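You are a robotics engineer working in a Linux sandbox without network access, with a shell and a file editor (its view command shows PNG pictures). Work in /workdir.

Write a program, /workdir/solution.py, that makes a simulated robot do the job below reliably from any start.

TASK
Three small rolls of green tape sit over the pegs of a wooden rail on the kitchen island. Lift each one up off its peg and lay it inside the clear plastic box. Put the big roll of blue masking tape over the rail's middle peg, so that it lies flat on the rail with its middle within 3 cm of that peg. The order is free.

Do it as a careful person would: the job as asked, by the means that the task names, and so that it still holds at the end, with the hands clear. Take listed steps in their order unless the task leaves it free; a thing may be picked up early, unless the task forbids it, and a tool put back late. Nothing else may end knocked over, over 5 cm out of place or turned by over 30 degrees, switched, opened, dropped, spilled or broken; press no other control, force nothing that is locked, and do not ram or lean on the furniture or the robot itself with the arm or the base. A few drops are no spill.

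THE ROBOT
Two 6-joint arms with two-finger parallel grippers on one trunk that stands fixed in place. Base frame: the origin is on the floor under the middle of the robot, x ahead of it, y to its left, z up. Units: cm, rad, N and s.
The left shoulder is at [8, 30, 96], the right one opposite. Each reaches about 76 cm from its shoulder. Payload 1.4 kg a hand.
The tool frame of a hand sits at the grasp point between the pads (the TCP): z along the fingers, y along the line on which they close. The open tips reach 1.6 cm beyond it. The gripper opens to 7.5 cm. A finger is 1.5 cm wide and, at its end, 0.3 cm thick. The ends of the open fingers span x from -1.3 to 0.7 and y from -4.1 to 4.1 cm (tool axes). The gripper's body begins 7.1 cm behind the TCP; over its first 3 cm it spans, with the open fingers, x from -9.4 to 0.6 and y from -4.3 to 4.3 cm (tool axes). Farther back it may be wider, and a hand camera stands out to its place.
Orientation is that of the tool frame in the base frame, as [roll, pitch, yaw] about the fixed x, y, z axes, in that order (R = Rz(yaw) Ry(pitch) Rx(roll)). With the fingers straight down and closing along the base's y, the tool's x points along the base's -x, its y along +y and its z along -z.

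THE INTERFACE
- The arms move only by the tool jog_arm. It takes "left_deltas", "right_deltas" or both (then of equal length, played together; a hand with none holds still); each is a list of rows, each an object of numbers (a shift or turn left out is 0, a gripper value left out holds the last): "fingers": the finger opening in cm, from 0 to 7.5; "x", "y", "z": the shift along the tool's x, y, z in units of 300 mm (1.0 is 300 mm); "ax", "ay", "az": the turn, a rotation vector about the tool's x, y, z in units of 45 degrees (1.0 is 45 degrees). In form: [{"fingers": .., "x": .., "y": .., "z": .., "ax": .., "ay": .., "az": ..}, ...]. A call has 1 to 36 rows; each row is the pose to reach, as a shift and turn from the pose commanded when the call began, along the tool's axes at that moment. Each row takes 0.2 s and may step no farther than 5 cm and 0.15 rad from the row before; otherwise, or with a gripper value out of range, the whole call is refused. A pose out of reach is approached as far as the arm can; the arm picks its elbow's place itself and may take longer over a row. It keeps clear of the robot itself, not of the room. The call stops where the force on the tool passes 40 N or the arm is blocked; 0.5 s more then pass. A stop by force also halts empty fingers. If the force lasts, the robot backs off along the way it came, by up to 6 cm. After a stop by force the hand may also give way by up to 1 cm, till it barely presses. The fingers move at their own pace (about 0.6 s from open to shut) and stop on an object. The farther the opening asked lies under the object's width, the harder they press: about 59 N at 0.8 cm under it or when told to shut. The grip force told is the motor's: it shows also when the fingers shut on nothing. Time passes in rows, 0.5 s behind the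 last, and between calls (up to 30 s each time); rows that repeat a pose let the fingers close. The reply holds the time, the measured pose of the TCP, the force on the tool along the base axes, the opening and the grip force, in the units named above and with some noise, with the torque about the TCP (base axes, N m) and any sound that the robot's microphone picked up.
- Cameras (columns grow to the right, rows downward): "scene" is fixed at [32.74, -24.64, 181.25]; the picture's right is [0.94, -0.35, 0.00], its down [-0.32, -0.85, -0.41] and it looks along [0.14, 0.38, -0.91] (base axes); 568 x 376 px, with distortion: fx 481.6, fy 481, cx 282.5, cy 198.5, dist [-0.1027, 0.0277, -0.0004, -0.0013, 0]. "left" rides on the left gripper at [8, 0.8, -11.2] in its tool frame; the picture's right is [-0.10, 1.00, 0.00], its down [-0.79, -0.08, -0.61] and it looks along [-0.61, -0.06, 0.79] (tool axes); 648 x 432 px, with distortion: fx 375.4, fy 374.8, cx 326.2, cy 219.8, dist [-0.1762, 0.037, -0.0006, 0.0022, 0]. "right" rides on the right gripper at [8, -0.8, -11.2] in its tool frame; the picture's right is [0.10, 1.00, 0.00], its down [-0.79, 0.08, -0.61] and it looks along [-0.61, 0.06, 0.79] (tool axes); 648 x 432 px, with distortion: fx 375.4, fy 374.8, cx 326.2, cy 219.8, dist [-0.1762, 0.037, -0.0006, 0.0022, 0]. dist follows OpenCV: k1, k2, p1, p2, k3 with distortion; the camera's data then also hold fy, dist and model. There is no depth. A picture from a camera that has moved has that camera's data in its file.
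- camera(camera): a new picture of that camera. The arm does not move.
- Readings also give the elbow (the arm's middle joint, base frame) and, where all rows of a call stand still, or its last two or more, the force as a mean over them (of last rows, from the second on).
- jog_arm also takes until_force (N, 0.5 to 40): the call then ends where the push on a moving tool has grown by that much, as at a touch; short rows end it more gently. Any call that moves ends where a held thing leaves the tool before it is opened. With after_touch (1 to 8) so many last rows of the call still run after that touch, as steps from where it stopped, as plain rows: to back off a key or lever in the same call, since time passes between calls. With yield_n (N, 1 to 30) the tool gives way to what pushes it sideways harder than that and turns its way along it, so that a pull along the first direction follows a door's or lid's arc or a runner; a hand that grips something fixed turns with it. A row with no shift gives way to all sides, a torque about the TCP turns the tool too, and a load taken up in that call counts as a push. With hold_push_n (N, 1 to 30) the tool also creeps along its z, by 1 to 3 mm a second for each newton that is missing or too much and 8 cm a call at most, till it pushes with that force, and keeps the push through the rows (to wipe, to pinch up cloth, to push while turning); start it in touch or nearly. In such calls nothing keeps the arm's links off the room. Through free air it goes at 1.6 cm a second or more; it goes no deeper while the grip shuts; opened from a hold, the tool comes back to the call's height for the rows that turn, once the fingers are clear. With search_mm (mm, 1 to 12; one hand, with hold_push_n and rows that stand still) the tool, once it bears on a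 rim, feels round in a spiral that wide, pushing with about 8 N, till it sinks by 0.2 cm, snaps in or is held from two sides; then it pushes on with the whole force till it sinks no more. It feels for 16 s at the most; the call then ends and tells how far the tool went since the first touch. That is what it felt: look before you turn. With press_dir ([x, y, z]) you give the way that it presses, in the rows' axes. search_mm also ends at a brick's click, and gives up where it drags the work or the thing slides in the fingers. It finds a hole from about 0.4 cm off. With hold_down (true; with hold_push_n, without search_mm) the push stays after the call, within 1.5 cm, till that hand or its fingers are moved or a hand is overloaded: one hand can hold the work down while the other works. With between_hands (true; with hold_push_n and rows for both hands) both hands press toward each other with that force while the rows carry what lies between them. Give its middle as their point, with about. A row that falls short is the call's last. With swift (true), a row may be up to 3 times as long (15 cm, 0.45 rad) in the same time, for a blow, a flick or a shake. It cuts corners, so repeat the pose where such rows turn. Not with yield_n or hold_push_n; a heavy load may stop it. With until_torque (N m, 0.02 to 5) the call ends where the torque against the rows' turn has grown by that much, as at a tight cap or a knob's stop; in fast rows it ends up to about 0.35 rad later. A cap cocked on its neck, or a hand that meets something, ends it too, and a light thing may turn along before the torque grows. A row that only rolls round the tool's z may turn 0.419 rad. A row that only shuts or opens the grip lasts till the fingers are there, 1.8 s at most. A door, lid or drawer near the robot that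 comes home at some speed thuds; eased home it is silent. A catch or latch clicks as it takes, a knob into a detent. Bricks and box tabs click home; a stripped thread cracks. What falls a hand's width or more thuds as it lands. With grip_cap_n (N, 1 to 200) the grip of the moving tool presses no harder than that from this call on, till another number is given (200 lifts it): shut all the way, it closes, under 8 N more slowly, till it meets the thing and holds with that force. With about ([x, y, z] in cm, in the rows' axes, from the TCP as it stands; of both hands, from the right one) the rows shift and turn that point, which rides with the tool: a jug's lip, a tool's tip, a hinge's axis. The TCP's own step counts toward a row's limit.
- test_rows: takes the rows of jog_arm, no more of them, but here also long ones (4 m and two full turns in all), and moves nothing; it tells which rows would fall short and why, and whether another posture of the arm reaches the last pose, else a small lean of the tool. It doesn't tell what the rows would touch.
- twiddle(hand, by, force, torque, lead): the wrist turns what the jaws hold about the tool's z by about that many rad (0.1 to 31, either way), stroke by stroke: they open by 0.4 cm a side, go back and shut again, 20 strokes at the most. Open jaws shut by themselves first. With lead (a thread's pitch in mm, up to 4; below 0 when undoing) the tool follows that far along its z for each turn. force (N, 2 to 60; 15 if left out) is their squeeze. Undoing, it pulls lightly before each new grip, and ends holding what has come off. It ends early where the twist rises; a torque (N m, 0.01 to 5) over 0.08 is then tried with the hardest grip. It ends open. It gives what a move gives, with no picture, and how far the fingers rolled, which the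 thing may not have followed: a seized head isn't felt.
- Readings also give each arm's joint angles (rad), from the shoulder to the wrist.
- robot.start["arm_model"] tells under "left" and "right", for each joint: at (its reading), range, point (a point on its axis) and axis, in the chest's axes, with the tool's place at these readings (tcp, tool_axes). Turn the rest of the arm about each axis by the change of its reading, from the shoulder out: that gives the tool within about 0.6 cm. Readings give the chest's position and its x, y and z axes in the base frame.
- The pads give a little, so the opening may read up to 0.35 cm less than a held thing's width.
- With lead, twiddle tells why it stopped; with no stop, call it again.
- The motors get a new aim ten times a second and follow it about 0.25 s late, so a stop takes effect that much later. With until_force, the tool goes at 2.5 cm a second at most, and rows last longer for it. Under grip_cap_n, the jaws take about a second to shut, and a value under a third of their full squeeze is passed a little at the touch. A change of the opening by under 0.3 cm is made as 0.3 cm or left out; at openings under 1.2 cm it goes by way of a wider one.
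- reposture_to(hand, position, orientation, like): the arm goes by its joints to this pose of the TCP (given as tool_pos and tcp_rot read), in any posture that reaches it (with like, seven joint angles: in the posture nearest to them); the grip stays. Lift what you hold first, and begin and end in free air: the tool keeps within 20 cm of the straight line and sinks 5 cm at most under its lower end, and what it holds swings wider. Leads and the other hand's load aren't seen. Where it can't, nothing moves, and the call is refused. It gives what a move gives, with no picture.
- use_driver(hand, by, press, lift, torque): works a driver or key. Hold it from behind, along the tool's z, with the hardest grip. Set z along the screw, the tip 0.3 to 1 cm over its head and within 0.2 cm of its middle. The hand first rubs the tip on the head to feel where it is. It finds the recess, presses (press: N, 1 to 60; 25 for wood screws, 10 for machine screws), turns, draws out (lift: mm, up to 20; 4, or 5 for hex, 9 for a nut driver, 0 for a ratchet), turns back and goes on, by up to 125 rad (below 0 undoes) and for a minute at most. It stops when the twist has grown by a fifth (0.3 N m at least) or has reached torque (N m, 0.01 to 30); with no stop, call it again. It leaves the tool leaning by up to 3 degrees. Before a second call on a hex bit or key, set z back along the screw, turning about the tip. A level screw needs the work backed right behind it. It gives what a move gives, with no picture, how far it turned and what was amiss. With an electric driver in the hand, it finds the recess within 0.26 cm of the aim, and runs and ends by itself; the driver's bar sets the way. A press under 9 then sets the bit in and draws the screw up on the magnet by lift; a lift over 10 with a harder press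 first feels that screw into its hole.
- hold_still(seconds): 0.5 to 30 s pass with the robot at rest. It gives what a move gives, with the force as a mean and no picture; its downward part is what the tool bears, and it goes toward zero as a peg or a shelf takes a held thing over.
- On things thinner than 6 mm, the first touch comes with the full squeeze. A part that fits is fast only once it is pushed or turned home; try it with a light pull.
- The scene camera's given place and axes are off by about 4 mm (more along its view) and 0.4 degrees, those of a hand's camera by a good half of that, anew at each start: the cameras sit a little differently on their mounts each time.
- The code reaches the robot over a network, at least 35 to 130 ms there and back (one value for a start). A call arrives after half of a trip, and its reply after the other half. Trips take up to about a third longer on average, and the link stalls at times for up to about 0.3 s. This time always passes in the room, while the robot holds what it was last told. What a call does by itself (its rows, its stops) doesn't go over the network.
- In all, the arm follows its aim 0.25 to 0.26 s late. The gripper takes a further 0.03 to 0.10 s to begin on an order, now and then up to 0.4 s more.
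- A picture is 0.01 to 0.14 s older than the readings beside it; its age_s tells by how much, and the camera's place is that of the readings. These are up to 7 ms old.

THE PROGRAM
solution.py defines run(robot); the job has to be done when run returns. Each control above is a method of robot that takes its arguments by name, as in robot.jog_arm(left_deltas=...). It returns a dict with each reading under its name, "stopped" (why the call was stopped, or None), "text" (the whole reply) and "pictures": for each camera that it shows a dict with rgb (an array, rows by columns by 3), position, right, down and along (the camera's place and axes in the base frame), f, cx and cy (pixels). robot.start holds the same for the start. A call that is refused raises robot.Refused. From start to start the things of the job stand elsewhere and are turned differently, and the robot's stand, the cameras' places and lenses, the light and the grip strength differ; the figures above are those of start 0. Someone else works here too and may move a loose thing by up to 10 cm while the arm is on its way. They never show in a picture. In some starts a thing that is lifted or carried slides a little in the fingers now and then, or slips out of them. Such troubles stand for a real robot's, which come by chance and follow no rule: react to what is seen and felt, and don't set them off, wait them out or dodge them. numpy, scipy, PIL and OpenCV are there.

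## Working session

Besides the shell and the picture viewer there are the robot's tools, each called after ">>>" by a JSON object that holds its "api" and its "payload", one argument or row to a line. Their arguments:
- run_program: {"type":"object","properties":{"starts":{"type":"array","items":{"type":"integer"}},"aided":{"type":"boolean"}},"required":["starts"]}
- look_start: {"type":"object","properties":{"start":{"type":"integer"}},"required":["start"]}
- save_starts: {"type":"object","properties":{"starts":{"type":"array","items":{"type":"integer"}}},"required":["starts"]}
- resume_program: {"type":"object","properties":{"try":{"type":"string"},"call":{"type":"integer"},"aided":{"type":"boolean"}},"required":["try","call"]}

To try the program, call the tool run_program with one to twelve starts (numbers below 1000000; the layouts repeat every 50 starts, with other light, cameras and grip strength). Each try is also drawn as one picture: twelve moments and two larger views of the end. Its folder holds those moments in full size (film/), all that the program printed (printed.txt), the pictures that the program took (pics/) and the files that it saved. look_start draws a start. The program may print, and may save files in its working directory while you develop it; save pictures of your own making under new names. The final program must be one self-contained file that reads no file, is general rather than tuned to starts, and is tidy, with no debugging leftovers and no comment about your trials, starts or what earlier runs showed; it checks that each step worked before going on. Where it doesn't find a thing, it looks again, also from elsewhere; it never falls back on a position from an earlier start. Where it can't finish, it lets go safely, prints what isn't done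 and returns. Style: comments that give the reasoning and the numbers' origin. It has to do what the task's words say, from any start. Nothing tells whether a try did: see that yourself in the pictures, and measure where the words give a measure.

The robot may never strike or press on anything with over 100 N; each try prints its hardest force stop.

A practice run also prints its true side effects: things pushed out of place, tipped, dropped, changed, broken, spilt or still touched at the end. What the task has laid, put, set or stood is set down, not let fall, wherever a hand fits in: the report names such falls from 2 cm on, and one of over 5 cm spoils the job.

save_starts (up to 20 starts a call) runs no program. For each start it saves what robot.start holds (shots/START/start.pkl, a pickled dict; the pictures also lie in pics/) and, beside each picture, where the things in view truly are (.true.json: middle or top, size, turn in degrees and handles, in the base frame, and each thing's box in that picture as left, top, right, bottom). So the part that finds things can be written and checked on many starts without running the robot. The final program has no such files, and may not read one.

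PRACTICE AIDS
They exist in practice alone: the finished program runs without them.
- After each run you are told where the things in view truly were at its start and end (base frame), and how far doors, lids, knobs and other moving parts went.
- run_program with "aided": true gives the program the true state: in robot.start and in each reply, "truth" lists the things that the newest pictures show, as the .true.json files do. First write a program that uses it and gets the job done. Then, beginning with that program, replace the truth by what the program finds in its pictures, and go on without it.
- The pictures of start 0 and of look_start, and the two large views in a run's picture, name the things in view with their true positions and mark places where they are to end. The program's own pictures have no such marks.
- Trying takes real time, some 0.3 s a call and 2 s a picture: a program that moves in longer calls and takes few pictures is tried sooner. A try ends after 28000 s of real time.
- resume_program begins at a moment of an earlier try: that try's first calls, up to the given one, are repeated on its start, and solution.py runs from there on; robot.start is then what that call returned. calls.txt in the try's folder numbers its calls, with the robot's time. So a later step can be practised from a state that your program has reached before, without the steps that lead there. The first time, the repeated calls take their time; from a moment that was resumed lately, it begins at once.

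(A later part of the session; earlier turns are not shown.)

```bash
cd /workdir; cat build.sh; wc -l src/*.py; cat src/a_base.py src/b_vision.py
```

```text
#!/bin/bash
# build.sh dbg|final
cd /workdir
python3 - "$1" <<'PY'
import sys,glob
s='\n\n\n'.join(open(f).read().strip('\n') for f in sorted(glob.glob('src/[a-z]_*.py')))+'\n'
if sys.argv[1]=='final': s=''.join(l for l in s.splitlines(True) if not l.rstrip().endswith('# DBG'))
else: s+=open('dev/dbg.py').read()
open('solution.py','w').write(s); compile(s,'solution.py','exec'); print(len(s.splitlines()),'lines')
PY
  120 src/a_base.py
  486 src/b_vision.py
  345 src/c_arm.py
  155 src/d_scene.py
  217 src/e_plan.py
  367 src/f_task.py
 1690 total
"""Move three green tape rolls from their pegs into the clear box, then ring the middle peg
with the blue roll.

The scene camera tells roughly where things are. Every grasp and every placing is then aimed
with the hand's own camera, because the arm's readings are off by several degrees, while the
camera rides with the fingers.

Over the rail the hand has to lean far forward to reach, and round a roll the fingers are too
wide for the box. So each green roll is taken across its middle off the peg, set down on the
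island, and taken again by its wall with a steep hand, which fits down to the box's floor.

Units: cm, N and s; angles in rad unless noted.
"""
from collections import namedtuple
from itertools import permutations, product

import cv2
import numpy as np
from scipy.optimize import least_squares
from scipy.spatial.transform import Rotation

UP = np.array([0.0, 0.0, 1.0])

# Measured sizes of the island and of the things of the job.
TABLE = 88.85                       # height of the island's top
RAIL_TOP = TABLE + 3.75
RAIL_HALF = np.array([13.0, 3.0])   # half length and half width
PEG_PITCH = 8.0
PEG_TOP = RAIL_TOP + 2.7
BOX_RIM = TABLE + 5.85              # height of the middle of the rim's bead
BOX_FLOOR = TABLE + 0.35
BOX_HALF = np.array([8.1, 4.5])     # half length and half width over the rim
BOX_FLOOR_HALF = np.array([6.8, 3.25])
BOX_CORNER = 2.2                    # radius of the rim's corners
# The box's rim and its tub from outside, each between two outlines (half sizes, corner, height).
BOX_PARTS = [[((8.08, 4.48), 2.4, BOX_RIM + 0.15), ((8.08, 4.48), 2.4, BOX_RIM - 0.2)],
             [((7.65, 4.05), 2.0, BOX_RIM - 0.2), ((7.05, 3.53), 1.7, TABLE + 0.2)]]

# What the arms can reach of the island, as a centre and a reach in x and y.
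WORK_AREA = (np.array([58.0, 0.0, 0.0]), (30.0, 56.0))

# A kind of roll: how many there are, outer radius, half height, radius at which its colour ends
# inside, and the weights of red, green and blue that make its colour stand out from wood, grey
# and the pale blue floor.
Roll = namedtuple("Roll", "name number radius half bore weights")
GREEN = Roll("green roll", 3, 3.08, 0.95, 2.02, (-0.7, 1.0, -0.3))
BLUE = Roll("blue roll", 1, 4.70, 1.80, 3.80, (0.0, -1.0, 1.0))


# ---------------------------------------------------------------- geometry

def turn(vector):
    """Rotation matrix of a rotation vector."""
    return Rotation.from_rotvec(vector).as_matrix()


def turn_of(matrix):
    """Rotation vector of a rotation matrix."""
    return Rotation.from_matrix(matrix).as_rotvec()


def norm(vector):
    return float(np.linalg.norm(vector))


def heading(angle):
    return np.stack([np.cos(angle), np.sin(angle), 0 * angle], -1)


def at_height(point, z):
    return np.array([point[0], point[1], z])


def apart(a, b):
    """Distance of two points as seen from above."""
    return norm(a[:2] - b[:2])


def tilt_of(axis):
    """Angle between a roll's axis and the vertical."""
    return float(np.arccos(min(1.0, abs(axis[2]))))


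def tipping(axis):
    """The shortest rotation that takes the vertical to an axis."""
    return Rotation.align_vectors([axis], [UP])[0].as_matrix()


def hand_axes(azimuth, pitch):
    """Tool axes with a level closing line and the fingers leaning toward azimuth by pitch."""
    azimuth, pitch = np.broadcast_arrays(azimuth, pitch)
    z = np.sin(pitch)[..., None] * heading(azimuth) - np.cos(pitch)[..., None] * UP
    y = heading(azimuth + np.pi / 2)
    return np.stack([np.cross(y, z), y, z], -1)


def rounded_distance(xy, half, corner):
    """Signed distance from a rounded rectangle about the origin, negative inside."""
    d = np.abs(xy) - (half - corner)
    return np.linalg.norm(np.maximum(d, 0), axis=-1) + np.minimum(d.max(-1), 0) - corner


class Place(namedtuple("Place", "centre yaw")):
    """Where the box or the rail stands; yaw is the direction of its length."""

    @property
    def axes(self):
        return turn(self.yaw * UP)

    def local(self, points):
        return ((points - self.centre) @ self.axes)[..., :2]

    def to_room(self, points):
        return self.centre + points @ self.axes.T

    def carry(self, point, before):
        """Where a point is that has ridden along from an earlier place to this one."""
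        return self.centre + self.axes @ before.axes.T @ (point - before.centre)


# ---------------------------------------------------------------- pictures

class View:
    """A picture with its lens and its camera's place (rows of axes: right, down, along)."""

    def __init__(self, picture):
        self.rgb = cv2.GaussianBlur(picture["rgb"].astype(np.float32), (0, 0), 0.7)
        self.position = np.array(picture["position"], float)
        given = [picture["right"], picture["down"], picture["along"]]
        u, _, vt = np.linalg.svd(np.array(given, float))
        self.axes = u @ vt
        self.focal = np.array([picture["f"], picture.get("fy", picture["f"])])
        self.middle = np.array([picture["cx"], picture["cy"]])
        self.dist = np.array(picture.get("dist", np.zeros(5)), float)
        # The robot is dark and grey; nothing of the job is.
        bright = self.rgb.max(2)
        self.dark = ((bright < 90) & (bright - self.rgb.min(2) < 18)).astype(np.float32)
        # How strongly each pixel has a roll's colour; linear, so that edges stay in place.
        self.tint = {roll: self.rgb @ np.float32(roll.weights) / 255 for roll in (GREEN, BLUE)}
        # The same without the brightness: 0 on wood, and cut off at 0.2, which a roll passes.
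        self.purity = {roll: np.clip(tint * 255 / (bright + 25), 0, 0.2)
                       for roll, tint in self.tint.items()}
        # The log ratio of blue to red, which light and shade leave alone.
        self.blueness = np.log((self.rgb[..., 2] + 20) / (self.rgb[..., 0] + 20))

    def project(self, points):
        seen = (points - self.position) @ self.axes.T
        depth = np.maximum(seen[..., 2], 0.01)
        x, y = seen[..., 0] / depth, seen[..., 1] / depth
        k1, k2, p1, p2, k3 = self.dist
        r2 = x * x + y * y
        gain = 1 + r2 * (k1 + r2 * (k2 + r2 * k3))
        bent = np.stack([x * gain + 2 * p1 * x * y + p2 * (r2 + 2 * x * x),
                         y * gain + 2 * p2 * x * y + p1 * (r2 + 2 * y * y)], -1)
        return np.clip(bent * self.focal + self.middle, -9999, 9999)

    def outward(self, points, tangents):
        """Pixels of points on an outline, and the outline's outward normals in the picture."""
        pixels = self.project(points)
        along = self.project(points + 0.01 * tangents) - pixels
        along /= np.linalg.norm(along, axis=1, keepdims=True) + 1e-9
        return pixels, np.column_stack([-along[:, 1], along[:, 0]])

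    def shows(self, points):
        """Whether points lie within the picture."""
        seen = (points - self.position) @ self.axes.T
        pixels = self.project(points)
        # Far off the axis the lens model folds points back into the picture.
        ahead = np.linalg.norm(seen[..., :2], axis=-1) < 1.5 * seen[..., 2]
        return ahead & ((pixels >= 0) & (pixels < self.dark.shape[::-1])).all(-1)

    def behind(self, points, z):
        """Where the lines of sight through points reach height z."""
        way = points - self.position
        return self.position + way * (z - self.position[2]) / way[..., 2:]

    def pixels_per_cm(self, point):
        return self.focal[0] / norm(point - self.position)


def sample(image, pixels, outside=0.0):
    """Values of an image at an array of pixels with one or two leading dimensions."""
    grid = pixels.astype(np.float32).reshape(len(pixels), -1, 2)
    values = cv2.remap(image, grid, None, cv2.INTER_LINEAR, borderValue=(outside,) * 4)
    return values.reshape(pixels.shape[:-1] + image.shape[2:])


def level_grid(centre, reach, cell):
    """Points of a level grid that reaches so far in x and y from its centre."""
    x, y = np.meshgrid(*[np.arange(-r, r + cell / 2, cell) for r in reach])
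    return centre + np.stack([x, y, 0 * x], -1)


# ---------------------------------------------------------------- finding rolls

Sighting = namedtuple("Sighting", "roll centre axis support")


def roll_outline(roll, centre, axis, eye, count=48):
    """Points and tangents of the edges at which a roll's colour ends, seen from eye."""
    height = (eye - centre) @ axis
    toward = eye - centre - height * axis
    distance = norm(toward) + 1e-6
    toward /= distance
    aside = np.cross(axis, toward)
    angles = (np.arange(count) + 0.5) * 2 * np.pi / count
    radial = np.outer(np.cos(angles), toward) + np.outer(np.sin(angles), aside)
    along = np.cross(axis, radial)
    wall_seen = np.cos(angles) > roll.radius / distance
    points, tangents = [], []
    for side in (1, -1):
        face = centre + side * roll.half * axis
        face_seen = side * height > roll.half
        # A rim is on the silhouette where just one of the two surfaces at it shows.
        edge = wall_seen != face_seen
        points.append(face + roll.radius * radial[edge])
        tangents.append(along[edge] * (side if face_seen else -side))
        if side * height > roll.half + 0.12 * distance:
            points.append(face + roll.bore * radial[::2])
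            tangents.append(-side * along[::2])
        if distance > 1.5 * roll.radius:
            graze = np.arccos(roll.radius / distance)
            flank = roll.radius * (np.cos(graze) * toward + side * np.sin(graze) * aside)
            points.append(centre + flank + np.outer(np.linspace(-0.7, 0.7, 5) * roll.half, axis))
            tangents.append(np.tile(side * axis, (5, 1)))
    return np.vstack(points), np.vstack(tangents)


def strongest_edges(image, pixels, normals, window):
    """Offset along each normal at which the image falls most steeply, and by how much."""
    steps = np.arange(-window - 1.5, window + 1.6, 0.5)
    profile = sample(image, pixels[:, None] + steps[:, None] * normals[:, None], np.nan)
    fall = np.nan_to_num(profile[:, :-4] - profile[:, 4:])
    steps = steps[2:-2]
    best = np.argmax(fall * (1 - 0.3 * (steps / steps[-1]) ** 2), 1).clip(1, len(steps) - 2)
    before, peak, after = (fall[np.arange(len(best)), best + i] for i in (-1, 0, 1))
    between = np.clip((before - after) / (2 * (before - 2 * peak + after) - 1e-9), -1, 1)
    return steps[best] + 0.5 * between, peak


def fit_roll(view, roll, centre, axis, height_doubt, axis_doubt):
    """Fit a roll's outline to the picture's edges, from a guess that is within 0.7 cm.

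    The doubts (cm, rad) say how far the guessed height and axis may be off. The support of
    the result is the share of the unhidden outline that lies on an edge.
    """
    scale = view.pixels_per_cm(centre)
    state = np.zeros(6)                                  # shift and turn from the guess
    doubts = np.array([3.0, 3.0, height_doubt] + [axis_doubt] * 3)
    other_roll = view.purity[BLUE if roll is GREEN else GREEN]
    for reach in (0.8, 0.5, 0.3, 0.15, 0.1):
        rotation = turn(state[3:])
        points, tangents = roll_outline(roll, centre + state[:3], rotation @ axis, view.position)
        pixels, normals = view.outward(points, tangents)
        window = max(2.0, round(reach * scale))
        offsets, falls = strongest_edges(view.tint[roll], pixels, normals, window)
        edges = pixels + offsets[:, None] * normals
        unhidden = sample(view.dark, pixels, 1.0) < 0.5
        # An edge against the robot may be a finger's edge in front of the roll.
        free = sample(view.dark, edges + 3 * normals, 1.0) < 0.5
        free &= sample(other_roll, pixels - 3 * normals) < 0.15
        good = free & (falls > 0.03)
        if good.sum() < 16:
            return Sighting(roll, centre, axis, 0.0)
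        body = (points[good] - centre - state[:3]) @ rotation

        def misfit(s):
            moved = view.project(centre + s[:3] + body @ turn(s[3:]).T)
            return ((moved - edges[good]) * normals[good]).sum(1)

        for _ in range(3):
            weight = 1 / np.sqrt(1 + (misfit(state) / max(0.5, window / 5)) ** 2)
            state = least_squares(lambda s: np.r_[weight * misfit(s), s / doubts], state,
                                  max_nfev=4).x
    on_edge = (np.abs(misfit(state)) < 1.0).sum()
    support = on_edge / max((unhidden & free).sum(), on_edge, 0.5 * len(points))
    return Sighting(roll, centre + state[:3], turn(state[3:]) @ axis, float(support))


def search_roll(view, roll, centre, axis, reach):
    """The place within reach of centre where a roll's outline best encloses its colour, and
    how well it does."""
    points, tangents = roll_outline(roll, centre, axis, view.position, 24)
    _, normals = view.outward(points, tangents)
    band = normals * max(1.5, 0.25 * view.pixels_per_cm(centre))
    across = np.arange(-reach, reach + 0.01, 0.3)
    # The distance shows only in the size, which a far camera can't tell.
    along = across[::2] if norm(centre - view.position) < 50 else [0.0]
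    sight = (centre - view.position) / norm(centre - view.position)
    right = np.cross(view.axes[1], sight)
    frame = np.array([right / norm(right), np.cross(sight, right / norm(right)), sight])
    shifts = np.stack(np.meshgrid(across, across, along), -1).reshape(-1, 3) @ frame
    pixels = view.project(points + shifts[:, None])
    purity = view.purity[roll]
    score = (sample(purity, pixels - band) - sample(purity, pixels + band)).mean(1)
    return centre + shifts[np.argmax(score)], score.max()


def best_supported(sightings):
    return max(sightings, key=lambda seen: seen.support)


def find_roll(view, guess, reach):
    """A roll as it shows within reach of a guess, with about the guessed tilt."""
    centre, _ = search_roll(view, guess.roll, guess.centre, guess.axis, reach)
    return best_supported(fit_roll(view, guess.roll, start, guess.axis, 1.0, 0.1)
                          for start in (guess.centre, centre))


def find_tilted_roll(view, guess, reach):
    """A roll as it shows within reach of a guess, however it is tilted."""
    axes = [turn(tilt * heading(way)) @ UP for tilt in np.radians([15, 35, 55, 80])
            for way in np.linspace(0, 2 * np.pi, round(20 * np.sin(tilt)), endpoint=False)]
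    matches = sorted(((*search_roll(view, guess.roll, guess.centre, axis, reach), axis)
                      for axis in axes), key=lambda match: -match[1])
    seen = best_supported(fit_roll(view, guess.roll, centre, axis, 1.0, 0.3)
                          for centre, _, axis in matches[:5])
    return seen._replace(axis=np.copysign(1, seen.axis[2]) * seen.axis)


def ring_spots(view, roll, z, region):
    """Middles of the rings of a roll's colour in a region (centre, reach), put at height z."""
    cell = 0.25
    grid = level_grid(at_height(region[0], z), region[1], cell)
    purity = sample(view.purity[roll], view.project(grid)) * view.shows(grid)
    radius = np.linalg.norm(level_grid(np.zeros(3), (roll.radius + 3,) * 2, cell), axis=2)
    face = (radius > roll.bore + 0.1) & (radius < roll.radius - 0.1)
    # A ring has another colour inside it and round it, unlike a mark on the blue floor.
    hole, around = radius < 0.5 * roll.bore, np.abs(radius - roll.radius - 2.5) < 0.5
    template = face / face.sum() - 0.7 * hole / hole.sum() - 0.7 * around / around.sum()
    score = cv2.filter2D(purity, -1, template)
    spots = []
    while score.max() > 0.06 and len(spots) < 8:
        spots.append(grid[np.unravel_index(np.argmax(score), score.shape)])
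        score[np.linalg.norm(grid - spots[-1], axis=2) < 0.8 * roll.radius] = 0
    return spots


# ---------------------------------------------------------------- finding the rail and the box

SEARCH_CELL = 0.3


def along_line(points, length, marks):
    return np.column_stack([np.interp(marks, length, values) for values in points.T])


def rounded_outline(half, corner, count):
    """Evenly spaced points and outward normals of a level rounded rectangle about the origin."""
    angles = np.linspace(0, 2 * np.pi, 2000, endpoint=False) + 1e-3
    normals = heading(np.r_[angles, angles[0]])
    points = np.sign(normals) * np.r_[np.subtract(half, corner), 0] + corner * normals
    length = np.r_[0, np.cumsum(np.linalg.norm(np.diff(points, axis=0), axis=1))]
    marks = (np.arange(count) + 0.5) * length[-1] / count
    return along_line(points, length, marks), along_line(normals, length, marks)


def clear_of_things(view):
    """Where a picture shows neither the robot nor a roll, nor their blurred edges."""
    hidden = (view.dark > 0.5) | (view.purity[GREEN] > 0.08) | (view.purity[BLUE] > 0.15)
    return 1 - cv2.dilate(hidden.astype(np.float32), np.ones((7, 7), np.uint8))


def edge_field(view, grid, contrast):
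    """On a level grid, arrows up to 1 long that point into a thing which is bluer than the
    island by about contrast. Far stronger edges belong to other things and fade out."""
    blur = max(0.1, 0.4 * SEARCH_CELL * view.pixels_per_cm(grid.mean((0, 1))))
    level = sample(cv2.GaussianBlur(view.blueness, (0, 0), blur), view.project(grid), np.nan)
    level[~view.shows(grid)] = np.nan
    slope = np.gradient(cv2.GaussianBlur(level / contrast, (0, 0), 0.17 / SEARCH_CELL), SEARCH_CELL)
    slope = np.nan_to_num(np.dstack(slope[::-1]))
    steep = np.linalg.norm(slope, axis=2, keepdims=True)
    clear = sample(clear_of_things(view), view.project(grid))[..., None]
    return clear * slope / np.hypot(steep, 0.5) / (1 + (steep / 5) ** 2)


def outline_match(field, points, normals, yaw):
    """For each cell, how well a field's arrows point into an outline that is turned by yaw."""
    rotation = turn(yaw * UP)
    cells = np.round(points @ rotation.T / SEARCH_CELL).astype(int)
    half = np.abs(cells).max()
    template = np.zeros((2 * half + 1, 2 * half + 1, 2), np.float32)
    np.add.at(template, (cells[:, 1] + half, cells[:, 0] + half), -(normals @ rotation.T)[:, :2])
    padded = np.pad(field.astype(np.float32), ((half, half), (half, half), (0, 0)))
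    return cv2.matchTemplate(padded, template / len(points), cv2.TM_CCORR)


def peg_map(view, feet):
    """How much a view looks like a bare peg standing on each of these points, from 0 to 1.

    The pegs are some 30 % yellower than the rail.
    """
    wood = np.where((view.purity[BLUE] > 0.08) | (view.dark > 0.5), np.nan, view.blueness)
    aside = np.cross(feet - view.position, UP)
    aside /= np.linalg.norm(aside, axis=-1, keepdims=True) + 1e-9
    votes = []
    for z in (0.5, 1.1, 1.7, 2.3):
        left, peg, right = (sample(wood, view.project(feet + z * UP + way * aside), np.nan)
                            for way in (-1.1, 0.0, 1.1))
        votes.append(np.clip(np.nan_to_num(np.minimum(left, right) - peg) / 0.25, 0, 1))
    shown = (np.mean(votes, 0) * view.shows(feet)).astype(np.float32)
    return cv2.GaussianBlur(shown, (0, 0), 0.2 / SEARCH_CELL)


def search_rail(view, region, yaws):
    """The rail in a region (centre, reach), by its outline and its three pegs; and the score.

    The pegs alone are faint from straight above, and the outline alone is easily mistaken.
    """
    tops = level_grid(at_height(region[0], RAIL_TOP), np.add(region[1], RAIL_HALF[0]), SEARCH_CELL)
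    # The rail is 8 to 20 % yellower than the island. It ends at its foot on the side toward the
    # camera, and at its top on the far side.
    field = 0.0
    for grid, facing in ((tops - (RAIL_TOP - TABLE) * UP, 1), (tops, -1)):
        arrows = edge_field(view, grid, -0.12)
        away = (arrows * (grid - view.position)[..., :2]).sum(2, keepdims=True)
        field += arrows * (facing * away > 0)
    pegs = peg_map(view, tops)
    # An edge looks like pegs all along, so what shows between the three counts against them.
    gaps = pegs.copy()
    # A green roll stands in for the peg that it hides; under the blue one there may be pegs.
    for spot in ring_spots(view, GREEN, RAIL_TOP + 2 * GREEN.half, WORK_AREA):
        off = np.linalg.norm((tops - spot)[..., :2], axis=2)
        pegs[off < 2.5] = 0.8 - 0.1 * off[off < 2.5] ** 2
        gaps[off < 5.0] = 0
    for spot in ring_spots(view, BLUE, RAIL_TOP + 2 * BLUE.half, WORK_AREA):
        pegs = np.maximum(pegs, 0.4 * (np.linalg.norm((tops - spot)[..., :2], axis=2) < 6.5))
    points, normals = rounded_outline(RAIL_HALF, 0.1, 200)
    outside = (np.abs(tops - region[0])[..., :2] > region[1]).any(2)
    cells = (tops - tops[0, 0])[..., :2] / SEARCH_CELL
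    best = (None, -np.inf)
    for yaw in yaws:
        step = heading(yaw)[:2] * PEG_PITCH / SEARCH_CELL
        row = np.array([sample(pegs, cells + k * step) for k in (-1, 0, 1)])
        score = row.mean(0) + row.min(0) - sum(sample(gaps, cells + k * step) for k in (-0.5, 0.5))
        # The short ends count threefold: they tell the rail from the island's edge.
        score += 2 * outline_match(field, points, normals * [3, 1, 1], yaw)
        score[outside] = -np.inf
        if score.max() > best[1]:
            best = (Place(tops.reshape(-1, 3)[score.argmax()], yaw), score.max())
    return best


def rail_likeness(view, earlier, rail):
    """How alike two pictures of one camera are round the rail's ends; near 1 if it stayed put."""
    clear = clear_of_things(view) * clear_of_things(earlier)
    edges = [cv2.GaussianBlur(picture.rgb[..., 2], (0, 0), 1) for picture in (view, earlier)]
    edges = [image - cv2.GaussianBlur(image * clear, (0, 0), 2.5)
             / (cv2.GaussianBlur(clear, (0, 0), 2.5) + 1e-6) for image in edges]
    likeness = []
    for way in (1, -1):
        end = np.array([way * (RAIL_HALF[0] + 0.5), 0.0, (TABLE - RAIL_TOP) / 2])
        pixels = view.project(rail.to_room(level_grid(end, (2.0, 4.0), 0.2)))
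        now, then = (sample(image * clear, pixels).ravel() for image in edges)
        likeness.append(now @ then / (norm(now) * norm(then) + 1e-6))
    return min(likeness)


def search_box(view, slack, last):
    """The box anywhere in the work area, and the fit's support; slack is the doubt of its height.

    The clear plastic makes what lies behind it about 5 % bluer. That is faint, so the best few
    matches of the rim are each given a closer look, and its last place, if any, a head start.
    """
    grid = level_grid(at_height(WORK_AREA[0], BOX_RIM), WORK_AREA[1], SEARCH_CELL)
    field = edge_field(view, grid, 0.05)
    points, normals = rounded_outline(BOX_HALF, BOX_CORNER, 160)
    yaws = np.radians(np.arange(0, 180, 4))
    scores = np.array([outline_match(field, points, normals, yaw) for yaw in yaws])
    if last:
        scores += 0.25 * (np.linalg.norm(grid - last.centre, axis=2) < 2)
    fits = []
    for _ in range(3):
        k, i, j = np.unravel_index(scores.argmax(), scores.shape)
        box, support = fit_box(view, Place(grid[i, j], yaws[k]), slack)
        fits.append((scores[k, i, j] + support, box, support))
        scores[:, np.linalg.norm(grid - grid[i, j], axis=2) < 3] = 0
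    note("  boxes", *[f"{f[0]:.2f}/{f[2]:.2f}" for f in fits])  # DBG
    return max(fits, key=lambda fit: fit[0])[1:]


def box_silhouette(view, box, count=100):
    """Points (in the box's own axes) on its silhouette, their pixels and outward normals."""
    def flatten(points):
        seen = (box.to_room(points) - view.position) @ view.axes.T
        return (seen[:, :2] / np.maximum(seen[:, 2:], 1.0)).astype(np.float32)

    hulls = []
    for part in BOX_PARTS:
        points = np.vstack([rounded_outline(half, corner, 120)[0] + (z - BOX_RIM) * UP
                            for half, corner, z in part])
        order = cv2.convexHull(flatten(points), returnPoints=False).ravel()
        hulls.append(points[np.r_[order[::-1], order[-1]]])
    points, tangents = [], []
    for hull, other in permutations(hulls):
        length = np.r_[0, np.cumsum(np.linalg.norm(np.diff(flatten(hull), axis=0), axis=1))]
        marks = (np.arange(count) + 0.5) * length[-1] / count
        here, ahead = (along_line(hull, length, marks + step) for step in (0, 0.4 * marks[0]))
        cover = flatten(other)
        bare = [cv2.pointPolygonTest(cover, spot, False) < 0 for spot in flatten(here).tolist()]
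        points.append(here[bare])
        tangents.append((ahead - here)[bare])
    points = np.vstack(points)
    return (points, *view.outward(box.to_room(points), np.vstack(tangents) @ box.axes.T))


def nudge_box(view, box, reach, swing):
    """The place within reach and swing of a guess at which the box's silhouette fits best."""
    scale = view.pixels_per_cm(box.centre)
    clear = clear_of_things(view)
    blueness, weight = (cv2.GaussianBlur(image, (0, 0), max(0.6, 0.1 * scale))
                        for image in (view.blueness * clear, clear))
    blueness /= weight + 1e-6
    shifts = level_grid(np.zeros(3), (reach, reach), 0.25).reshape(-1, 1, 3)
    best = (-np.inf, box)
    for yaw in box.yaw + np.linspace(-swing, swing, 2 * int(swing / 0.04) + 1):
        turned = Place(box.centre, yaw)
        points, _, normals = box_silhouette(view, turned, 60)
        pixels = view.project(turned.to_room(points) + shifts)
        inner, outer = (pixels + way * max(1.5, 0.25 * scale) * normals for way in (-1, 1))
        rise = sample(blueness, inner) - sample(blueness, outer)
        votes = rise / np.hypot(rise, 0.025) / (1 + (rise / 0.2) ** 2)
        score = (votes * sample(clear, inner) * sample(clear, outer)).mean(1)
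        if score.max() > best[0]:
            best = (score.max(), Place(box.centre + shifts[score.argmax(), 0], yaw))
    return best[1]


def fit_box(view, box, height_doubt):
    """Fit the box's silhouette to the picture's edges, from a guess that is within 0.6 cm.

    Returns the place and the share of the unhidden silhouette that lies on an edge.
    """
    scale = view.pixels_per_cm(box.centre)
    blueness = cv2.GaussianBlur(view.blueness, (0, 0), max(0.5, 0.07 * scale))
    clear = clear_of_things(view)
    state = np.zeros(4)                                  # shift and turn from the guess

    def place(s):
        return Place(box.centre + s[:3], box.yaw + s[3])

    for reach in (0.7, 0.45, 0.3, 0.3):
        points, pixels, out = box_silhouette(view, place(state))
        offsets, falls = strongest_edges(blueness, pixels, out, max(2.0, round(reach * scale)))
        edges = pixels + offsets[:, None] * out
        free = sample(clear, pixels) * sample(clear, edges) > 0.5
        good = free & (falls > 0.008) & (falls < 0.15)
        if good.sum() < 20:
            return box, 0.0

        def misfit(s):
            moved = view.project(place(s).to_room(points))
            return ((moved - edges) * out).sum(1)[good] / max(0.6, 0.07 * scale)

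        for _ in range(3):
            weight = 1 / np.sqrt(1 + (misfit(state) * 0.3 / reach) ** 2)
            state = least_squares(lambda s: np.r_[weight * misfit(s), s[:2], s[2] / height_doubt],
                                  state, max_nfev=4).x
    on_edge = (np.abs(misfit(state)) < 1.5).sum()
    return place(state), float(on_edge / max(free.sum(), 0.4 * len(points)))


def find_box(view, guess, reach):
    """The box as it shows in a hand's view within reach of a guess, and the fit's support.

    Glare in the box can mislead the search, so several heights and the guess itself are tried.
    """
    guesses = [nudge_box(view, Place(guess.centre + z * UP, guess.yaw), reach, 0.08 * reach)
               for z in (-0.5, 0.0, 0.5)]
    return max((fit_box(view, box, 0.3) for box in [guess] + guesses), key=lambda fit: fit[1])


# ---------------------------------------------------------------- finding the fingertips

def camera_offset(view, tcp, axes):
    """How far the hand's camera sits from its given place (tool axes), and the fit's support.

    It is found from the outline of the fully open fingertips, whose true place is known.
    """
    points, tangents = [], []
    for side in (1, -1):
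        # The end of the pad, the finger's top, and its outer flank, which thickens backward.
        corners = np.array([[-0.5, 3.75, 1.6], [0.6, 3.75, 1.6], [0.6, 4.0, 1.6], [0.6, 4.2, 0.0]])
        corners[:, 1] *= side
        for a, b, count in zip(corners, corners[1:], (8, 3, 8)):
            points.append(a + np.outer(np.linspace(0.2, 0.85, count), b - a))
            tangents.append(np.tile(side * (a - b), (count, 1)))
    points, tangents = tcp + np.vstack(points) @ axes.T, np.vstack(tangents) @ axes.T
    darkness = -np.minimum(view.rgb.max(2), 170) / 255
    _, normals = view.outward(points, tangents)
    across = np.arange(-0.9, 0.91, 0.075)
    shifts = np.stack(np.meshgrid(across, across, across[::3]), -1).reshape(-1, 3) @ view.axes
    pixels = view.project(points + shifts[:, None])
    contrast = sample(darkness, pixels - 2 * normals) - sample(darkness, pixels + 2 * normals)
    shift = shifts[np.argmax(np.minimum(contrast, 0.15).mean(1))]
    pixels = view.project(points + shift)
    offsets, falls = strongest_edges(darkness, pixels, normals, 3)
    edges = pixels + offsets[:, None] * normals

    def misfit(s):
        return ((view.project(points + s) - edges) * normals).sum(1) * (falls > 0.06)

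    shift = least_squares(lambda s: np.r_[misfit(s), s], shift, loss="cauchy").x
    return -shift @ axes, float(((np.abs(misfit(shift)) < 1.2) & (falls > 0.06)).mean())
```

```bash
cd /workdir; cat src/f_task.py
```

```text
# ---------------------------------------------------------------- the job

class Job:
    """Looks at the scene, moves one roll, and looks again, till nothing is left to do."""

    HOVER = 3.5         # over a grasp, the fingertips are then 1 cm or more above the roll
    SQUEEZE = 40        # N; firm for rolls of a few grams, and it leaves them round
    EASY = 3.5          # a dearer plan brings the hand within millimetres of something
    CLEAR = 99.5        # with the tool this high, the fingertips pass over all that is here

    def __init__(self, robot):
        self.robot = robot
        self.arms = [Arm(robot, side) for side in ("left", "right")]
        self.scene = None
        self.load = None                    # a Load while a roll is in a hand
        self.laid = 0                       # green rolls that were let go inside the box
        self.staged = 0                     # moves in a row that ended on the island
        self.setbacks = 0                   # failures since the last move that worked

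    # ---- looking

    @staticmethod
    def park(arm):
        """Up and out to the side, where the arm hides nothing from the scene camera."""
        arm.rise_to(Job.CLEAR)
        out = np.sign(arm.pivots[0, 1])
        rest = np.array([24.0, 46.0 * out, 104.0])
        if norm(arm.tcp - rest) > 5:
            arm.swing_to(rest, hand_axes(0.8 * out, 0.45), fingers=Arm.OPEN)
        # Folded up, the arm is within 4 mm of its command, so more than that was lost in a stop.
        if norm(arm.lag()) > 0.7:
            arm.command = arm.reading

    def overview(self):
        return View(self.robot.camera(camera="scene")["pictures"]["scene"])

    def watch(self, arm, point, azimuth, height=102.0, steepest=20):
        """Look at a point from well above everything, with the hand as steep as it can be."""
        pitches = np.radians(np.arange(steepest, 61, 5))
        for way in (azimuth, arm.bearing(point)):
            # The camera sees best what lies a little ahead of the fingers.
            ahead = (0.5 + pitches) * (height - 94.0)
            tcps = at_height(point, height) - np.outer(ahead, heading(way))
            axes = hand_axes(way, pitches)
            fit = np.flatnonzero(arm.reaches(tcps, axes))
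            if len(fit):
                arm.swing_to(tcps[fit[0]], axes[fit[0]], fingers=Arm.OPEN)
                # Without the rail, the rolls' heights are guesses and would mislead the arm.
                return arm.sight(self.scene.rolls if self.scene.rail else [])
        raise Trouble("no place to look from is within reach")

    def missing(self):
        """Names of the things of the job that aren't accounted for."""
        scene = self.scene
        # The top roll in the box can hide one under it, so those laid there count as well.
        greens = max(len(scene.rolls_of(GREEN, boxed=True)), self.laid)
        greens += len(scene.rolls_of(GREEN, boxed=False))
        seen = {"the rail": scene.rail, "the box": scene.box, "a green roll": greens >= 3,
                "the blue roll": any(seen.roll is BLUE for seen in scene.rolls)}
        return [name for name, found in seen.items() if not found]

    def survey(self):
        """Find the things with the scene camera; seek what it misses with the hands' cameras.

        When the job is stuck the hands look round as well, which also tells them their errors.
        """
        for arm in self.arms:
            self.park(arm)
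        self.scene = Scene(self.overview(), last=self.scene)
        tell(self.robot)  # DBG
        for arm in self.arms:
            for y in (40.0, 20.0, 0.0):
                if self.missing() or self.setbacks == 4:
                    note("MISSING", self.missing())  # DBG
                    point = np.array([56.0, y * np.sign(arm.pivots[0, 1]), TABLE])
                    view = self.watch(arm, point, arm.bearing(point), height=114.0, steepest=5)
                    self.scene.complete(Scene(view, slack=1.0))
            self.park(arm)
        if self.scene.rail is None:
            raise Trouble("the rail isn't seen")
        self.scene.map_island()

    @staticmethod
    def confirm(view, guess, reach):
        """A roll as a hand's view shows it near a guess; one that is nearly flat is flat."""
        seen = find_roll(view, guess, reach)
        if seen.support < 0.7:
            seen = best_supported([seen, find_tilted_roll(view, guess, reach)])
        note("   confirm", seen.centre, seen.centre - guess.centre, seen.axis[:2], seen.support)  # DBG
        if seen.support < 0.55:
            raise Trouble(f"the {guess.roll.name} isn't where it was expected")
        return seen._replace(axis=UP) if tilt_of(seen.axis) < 0.09 else seen

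    def follow_box(self, view, reach):
        """Put the box, and what is in it, where a hand's view shows it."""
        old = self.scene.box
        box, support = find_box(view, old, reach)
        note("   box seen", box.centre - old.centre, np.degrees(box.yaw - old.yaw), support)  # DBG
        # A fit of one side gives about 0.5; that can confirm a place, but not correct it.
        if support > 0.7:
            self.scene.move_box(box)
        elif support < 0.4 or apart(box.centre, old.centre) > 1.6:
            # From low down the box shows badly; the scene camera may see that it is still there.
            box, support = find_box(self.overview(), old, 1.0)
            note("   box from above", box.centre - old.centre, support)  # DBG
            if support < 0.6 or apart(box.centre, old.centre) > 1.0:
                raise Trouble("the box isn't where it was expected")

    def check_rail(self, view):
        """Check that the rail is still there. So low a view places it to about 2 cm only."""
        old = self.scene.rail
        yaws = old.yaw + np.linspace(-0.3, 0.3, 13)
        rail, _ = search_rail(view, (old.centre, (10.0, 10.0)), yaws)
        note("   rail seen", rail.centre - old.centre, np.degrees(rail.yaw - old.yaw), _)  # DBG
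        if apart(rail.centre, old.centre) > 3:
            self.scene.rail = rail
            raise Trouble("the rail isn't where it was expected")

    # ---- taking

    def take(self, target, grip, goals, plan):
        """Take a roll, by the plan's arm, and lift it."""
        arm = plan.arm
        # After a setback the roll is looked at from another side.
        azimuth = np.arctan2(*plan.frame[1::-1, 0]) + (0.0, 0.35, -0.35)[self.setbacks % 3]
        seen = self.confirm(self.watch(arm, target.centre, azimuth), target, 2.4)
        # What the arm can reach is only known now that its error is.
        plan = plan_taking([arm], self.scene, target._replace(axis=seen.axis), grip, goals)
        if plan is None:
            raise Trouble(f"the {target.roll.name} is out of this hand's reach")
        note("TAKE", arm.side, target.roll.name, target.centre, "cost", plan.cost, "hold", plan.hold.tcp, "pitch", np.degrees(np.arccos(-plan.hold.axes[2, 2])), "az", np.degrees(np.arctan2(*plan.frame[1::-1, 0])), "goal", plan.goal.point)  # DBG
        axes, offset = plan.frame @ plan.hold.axes, plan.frame @ plan.hold.tcp
        lift = (carry_height(seen.roll) - seen.centre[2]) * UP
        arm.swing_to(seen.centre + offset + lift, axes,
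                     fingers=grip.opening, grip_cap_n=self.SQUEEZE)
        for _ in range(3):
            arm.settle(seen.centre + offset + self.HOVER * UP, axes, within=0.25, tries=2)
            seen = self.confirm(arm.sight(self.scene.rolls), seen, 1.5)
            if apart(seen.centre + offset, arm.tcp) < 0.35:
                break
        arm.lower_to(seen.centre + offset, axes)
        if arm.lag()[2] < Arm.BORNE:
            arm.settle(seen.centre + offset, axes, within=0.3, tries=3)
        miss = arm.tcp - seen.centre - offset
        note("   grasp miss", miss @ plan.frame)  # DBG
        if miss[2] > 0.6 or norm(miss) > 1.0:
            raise Trouble("the fingers don't get down round the roll")
        arm.set_fingers(0.0, rows=7)
        if abs(arm.gap - grip.width) > 0.6:
            arm.set_fingers(grip.opening)
            raise Trouble("the fingers didn't close on the roll as they should")
        self.scene.rolls = [other for other in self.scene.rolls if other is not target]
        self.load = Load(arm, seen.roll, grip, plan.hold)
        top = arm.tcp + lift
        arm.rise_to(top[2])
        self.check_hold(arm.look())
        if arm.tcp[2] < top[2] - 2.0:
            arm.lower_to(top - lift, axes)
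            self.let_go()
            raise Trouble(f"the {seen.roll.name} doesn't come up")

    def check_grip(self):
        """Fingers that have closed well past the roll's width are empty."""
        if self.load.arm.gap < 0.7 * self.load.grip.width:
            self.load = None
            raise Trouble("the roll has slipped out of the fingers")

    def check_hold(self, view):
        """See how the roll sits in the fingers now; it may have slid since it was last seen."""
        self.check_grip()
        arm, roll, _, hold = self.load
        frame = arm.axes @ hold.axes.T
        guess = Sighting(roll, arm.tcp - frame @ hold.tcp, frame[:, 2], 0.0)
        seen = find_roll(view, guess, 1.8)
        if seen.support < 0.75:
            seen = best_supported([seen, find_tilted_roll(view, guess, 1.8)])
        note("   hold", (seen.centre - guess.centre) @ frame, (seen.axis @ frame)[:2], seen.support, "gap", arm.gap)  # DBG
        if seen.support > 0.75:
            forward = np.cross(arm.axes[:, 1], seen.axis)
            forward /= norm(forward)
            frame = np.column_stack([forward, np.cross(seen.axis, forward), seen.axis])
            hold = Hold((arm.tcp - seen.centre) @ frame, frame.T @ arm.axes)
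            self.load = self.load._replace(hold=hold)

    # ---- laying

    def choose(self, goals):
        arm, roll, grip, hold = self.load
        plan = plan_laying(arm, self.scene, roll, hold, grip.release, goals)
        if plan is None:
            raise Trouble(f"the {roll.name} can't be laid from this hold")
        note("LAY", plan.goal.point, "cost", plan.cost, "tilt", np.degrees(tilt_of(plan.frame[:, 2])), "az", np.degrees(np.arctan2(*plan.frame[1::-1, 0])))  # DBG
        return plan

    def aim(self, plan):
        """The tool's place and axes that lay the load by a plan, and its place when over that."""
        _, roll, _, hold = self.load
        tcp = plan.goal.point + half_height(roll, plan.frame[:, 2]) * UP + plan.frame @ hold.tcp
        lift = carry_height(roll) - roll.half - plan.goal.point[2]
        return tcp, plan.frame @ hold.axes, tcp + lift * UP

    def carry(self, plan, back=0.0):
        """Bring the load over its goal, or up to so much farther back, and look from there."""
        arm = self.load.arm
        _, axes, over = self.aim(plan)
        spots = over + np.outer([back, back / 2], UP / 4 - at_height(plan.frame[:, 0], 0))
        arm.swing_to(next(iter(spots[arm.reaches(spots, axes)]), over), axes)
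        self.check_grip()
        view = arm.sight(self.scene.rolls)
        self.check_hold(view)
        return view

    def set_down(self, plan, leeway):
        """Lower the load onto its goal and let go, unless it stops over leeway (cm) too high."""
        arm = self.load.arm
        tcp, axes, over = self.aim(plan)
        arm.settle(over, axes, within=0.3, tries=2)
        # Aiming a little too low makes sure of the touch; the soft joints press with 1 or 2 N.
        arm.lower_to(tcp - 0.3 * UP, axes)
        self.check_grip()
        note("   lay miss", (arm.tcp - tcp) @ plan.frame, "lag", arm.lag())  # DBG
        if arm.tcp[2] - tcp[2] > leeway:
            arm.relax()
            arm.rise_to(over[2])
            raise Trouble("something is in the way under the roll")
        self.let_go()

    def let_go(self):
        """Open the fingers no farther than needed, and draw them straight up."""
        arm, _, grip, _ = self.load
        arm.relax()
        arm.look()  # DBG
        arm.set_fingers(max(grip.release, min(arm.gap + 1.0, Arm.OPEN)))
        self.load = None
        arm.rise_to(self.CLEAR)

    def lay_on_island(self, goals):
        plan = self.choose(goals)
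        self.carry(plan)
        self.set_down(plan, 1.2)

    def lay_in_box(self, goals):
        # From right above, the box's near side is out of the picture.
        self.follow_box(self.carry(self.choose(goals), back=4.0), 2.5)
        plan, old = self.choose(box_goals(self.scene)), self.scene.box
        self.follow_box(self.carry(plan), 0.8)
        goal = Goal(self.scene.box.carry(plan.goal.point, old), 0.0)
        # A roll that comes down on another one is still well under the rim.
        self.set_down(plan._replace(goal=goal), 2.2)
        self.laid += 1

    def lay_on_rail(self, goals):
        plan = self.choose(goals)
        self.check_rail(self.carry(plan))
        self.set_down(plan, 1.2)

    def unload(self):
        """Set a roll that is still in a hand down on a spot that is seen to be free now."""
        self.check_grip()
        arm, roll, _, _ = self.load
        view = self.overview()
        fresh = Scene(view, last=self.scene)
        fresh.complete(self.scene)          # the arm hides some things
        # The roll in the hand doesn't count.
        fresh.rolls = [seen for seen in fresh.rolls
                       if apart(view.behind(seen.centre, arm.tcp[2]), arm.tcp) > 7
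                       or any(same(seen, known) for known in self.scene.rolls)]
        fresh.map_island()
        self.scene = fresh
        self.lay_on_island(island_goals(fresh, roll, arm.tcp))

    # ---- the steps

    def loose_rings(self):
        """The blue roll, unless it is seen flat on the rail and near the middle peg.

        Within 2 cm, which leaves 1 cm for the camera's error, it can't be resting on a peg.
        """
        return [seen for seen in self.scene.rolls if seen.roll is BLUE
                and (apart(seen.centre, self.scene.rail.centre) > 2 or tilt_of(seen.axis) > 0.09)]

    def moves(self):
        """The moves that would bring the job on, the best first: roll, grip, goals, way to lay."""
        scene, arms = self.scene, self.arms
        greens = scene.rolls_of(GREEN, boxed=False) if scene.box else []
        pegged = [seen for seen in greens if scene.over_rail(seen.centre)]
        lying = [seen for seen in greens if not scene.over_rail(seen.centre)]
        for seen in lying:
            yield seen, GREEN_WALL, box_goals(scene), self.lay_in_box
        # The easiest first: each roll that is gone makes room for the fingers at the next.
        for seen in sorted(pegged, key=lambda seen: hardship(arms, scene, seen, ACROSS)) + lying:
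            goals = staging_goals(arms, scene, seen, GREEN_WALL, box_goals(scene))
            yield seen, ACROSS, goals, self.lay_on_island
            if not scene.over_rail(seen.centre):
                yield seen, GREEN_WALL, goals, self.lay_on_island
        goals = [Goal(scene.rail.centre, 0.0)]
        if not any(scene.over_rail(seen.centre) for seen in scene.rolls_of(GREEN, boxed=False)):
            for seen in self.loose_rings():
                yield seen, BLUE_WALL, goals, self.lay_on_rail
                stages = staging_goals(arms, scene, seen, BLUE_WALL, goals)
                yield seen, BLUE_WALL, stages, self.lay_on_island

    def step(self):
        """Make the first move that has an easy plan, or else the first that has any.

        After every second setback the next one gets its turn.
        """
        easy, hard, skip = [], [], self.setbacks // 2
        for target, grip, goals, lay in self.moves():
            plan = plan_taking(self.arms, self.scene, target, grip, goals)
            if plan:
                # Two rolls set down in a row show that nothing easier is to be had.
                fair = plan.cost < self.EASY or self.staged > 1
                (easy if fair else hard).append((target, grip, goals, plan, lay))
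            if len(easy) > skip:
                break
        options = easy + hard
        if not options:
            raise Trouble("no move can be made")
        target, grip, goals, plan, lay = options[skip % len(options)]
        self.take(target, grip, goals, plan)
        lay(goals)
        self.setbacks, self.staged = 0, self.staged + 1 if lay == self.lay_on_island else 0

    def undone(self):
        """What the last survey shows to be left of the job."""
        if self.scene is None or self.scene.rail is None:
            return ["the rail isn't found"]
        left = [f"{name} isn't found" for name in self.missing()]
        left += ["a green roll isn't in the box"] * len(self.scene.rolls_of(GREEN, boxed=False))
        return left + ["the blue roll isn't on the middle peg"] * len(self.loose_rings())

    def give_up(self):
        """Lower what is still held till it rests, let go, and take both hands clear."""
        if self.load:
            arm = self.load.arm
            arm.lower_to(at_height(arm.tcp, TABLE + 1), arm.axes)
            self.let_go()
        self.survey()


def run(robot):
    job = Job(robot)
    # The job takes seven moves; the other rounds are for slips and for things that were moved.
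    for _ in range(30):
        try:
            if job.load:
                job.unload()
            job.survey()
            if not job.undone():
                print("Done.")
                return
            job.step()
        except (Trouble, robot.Refused) as trouble:
            note("TROUBLE", trouble)  # DBG
            print(f"Looking again: {trouble}.")
            job.setbacks += 1
            if job.setbacks > 8:
                break
            for arm in job.arms:
                arm.doubt_again()
    try:
        job.give_up()
    except (Trouble, robot.Refused) as trouble:
        print(f"Stopping: {trouble}.")
    undone = job.undone()
    print("Not done: " + "; ".join(undone) + "." if undone else "Done.")
```

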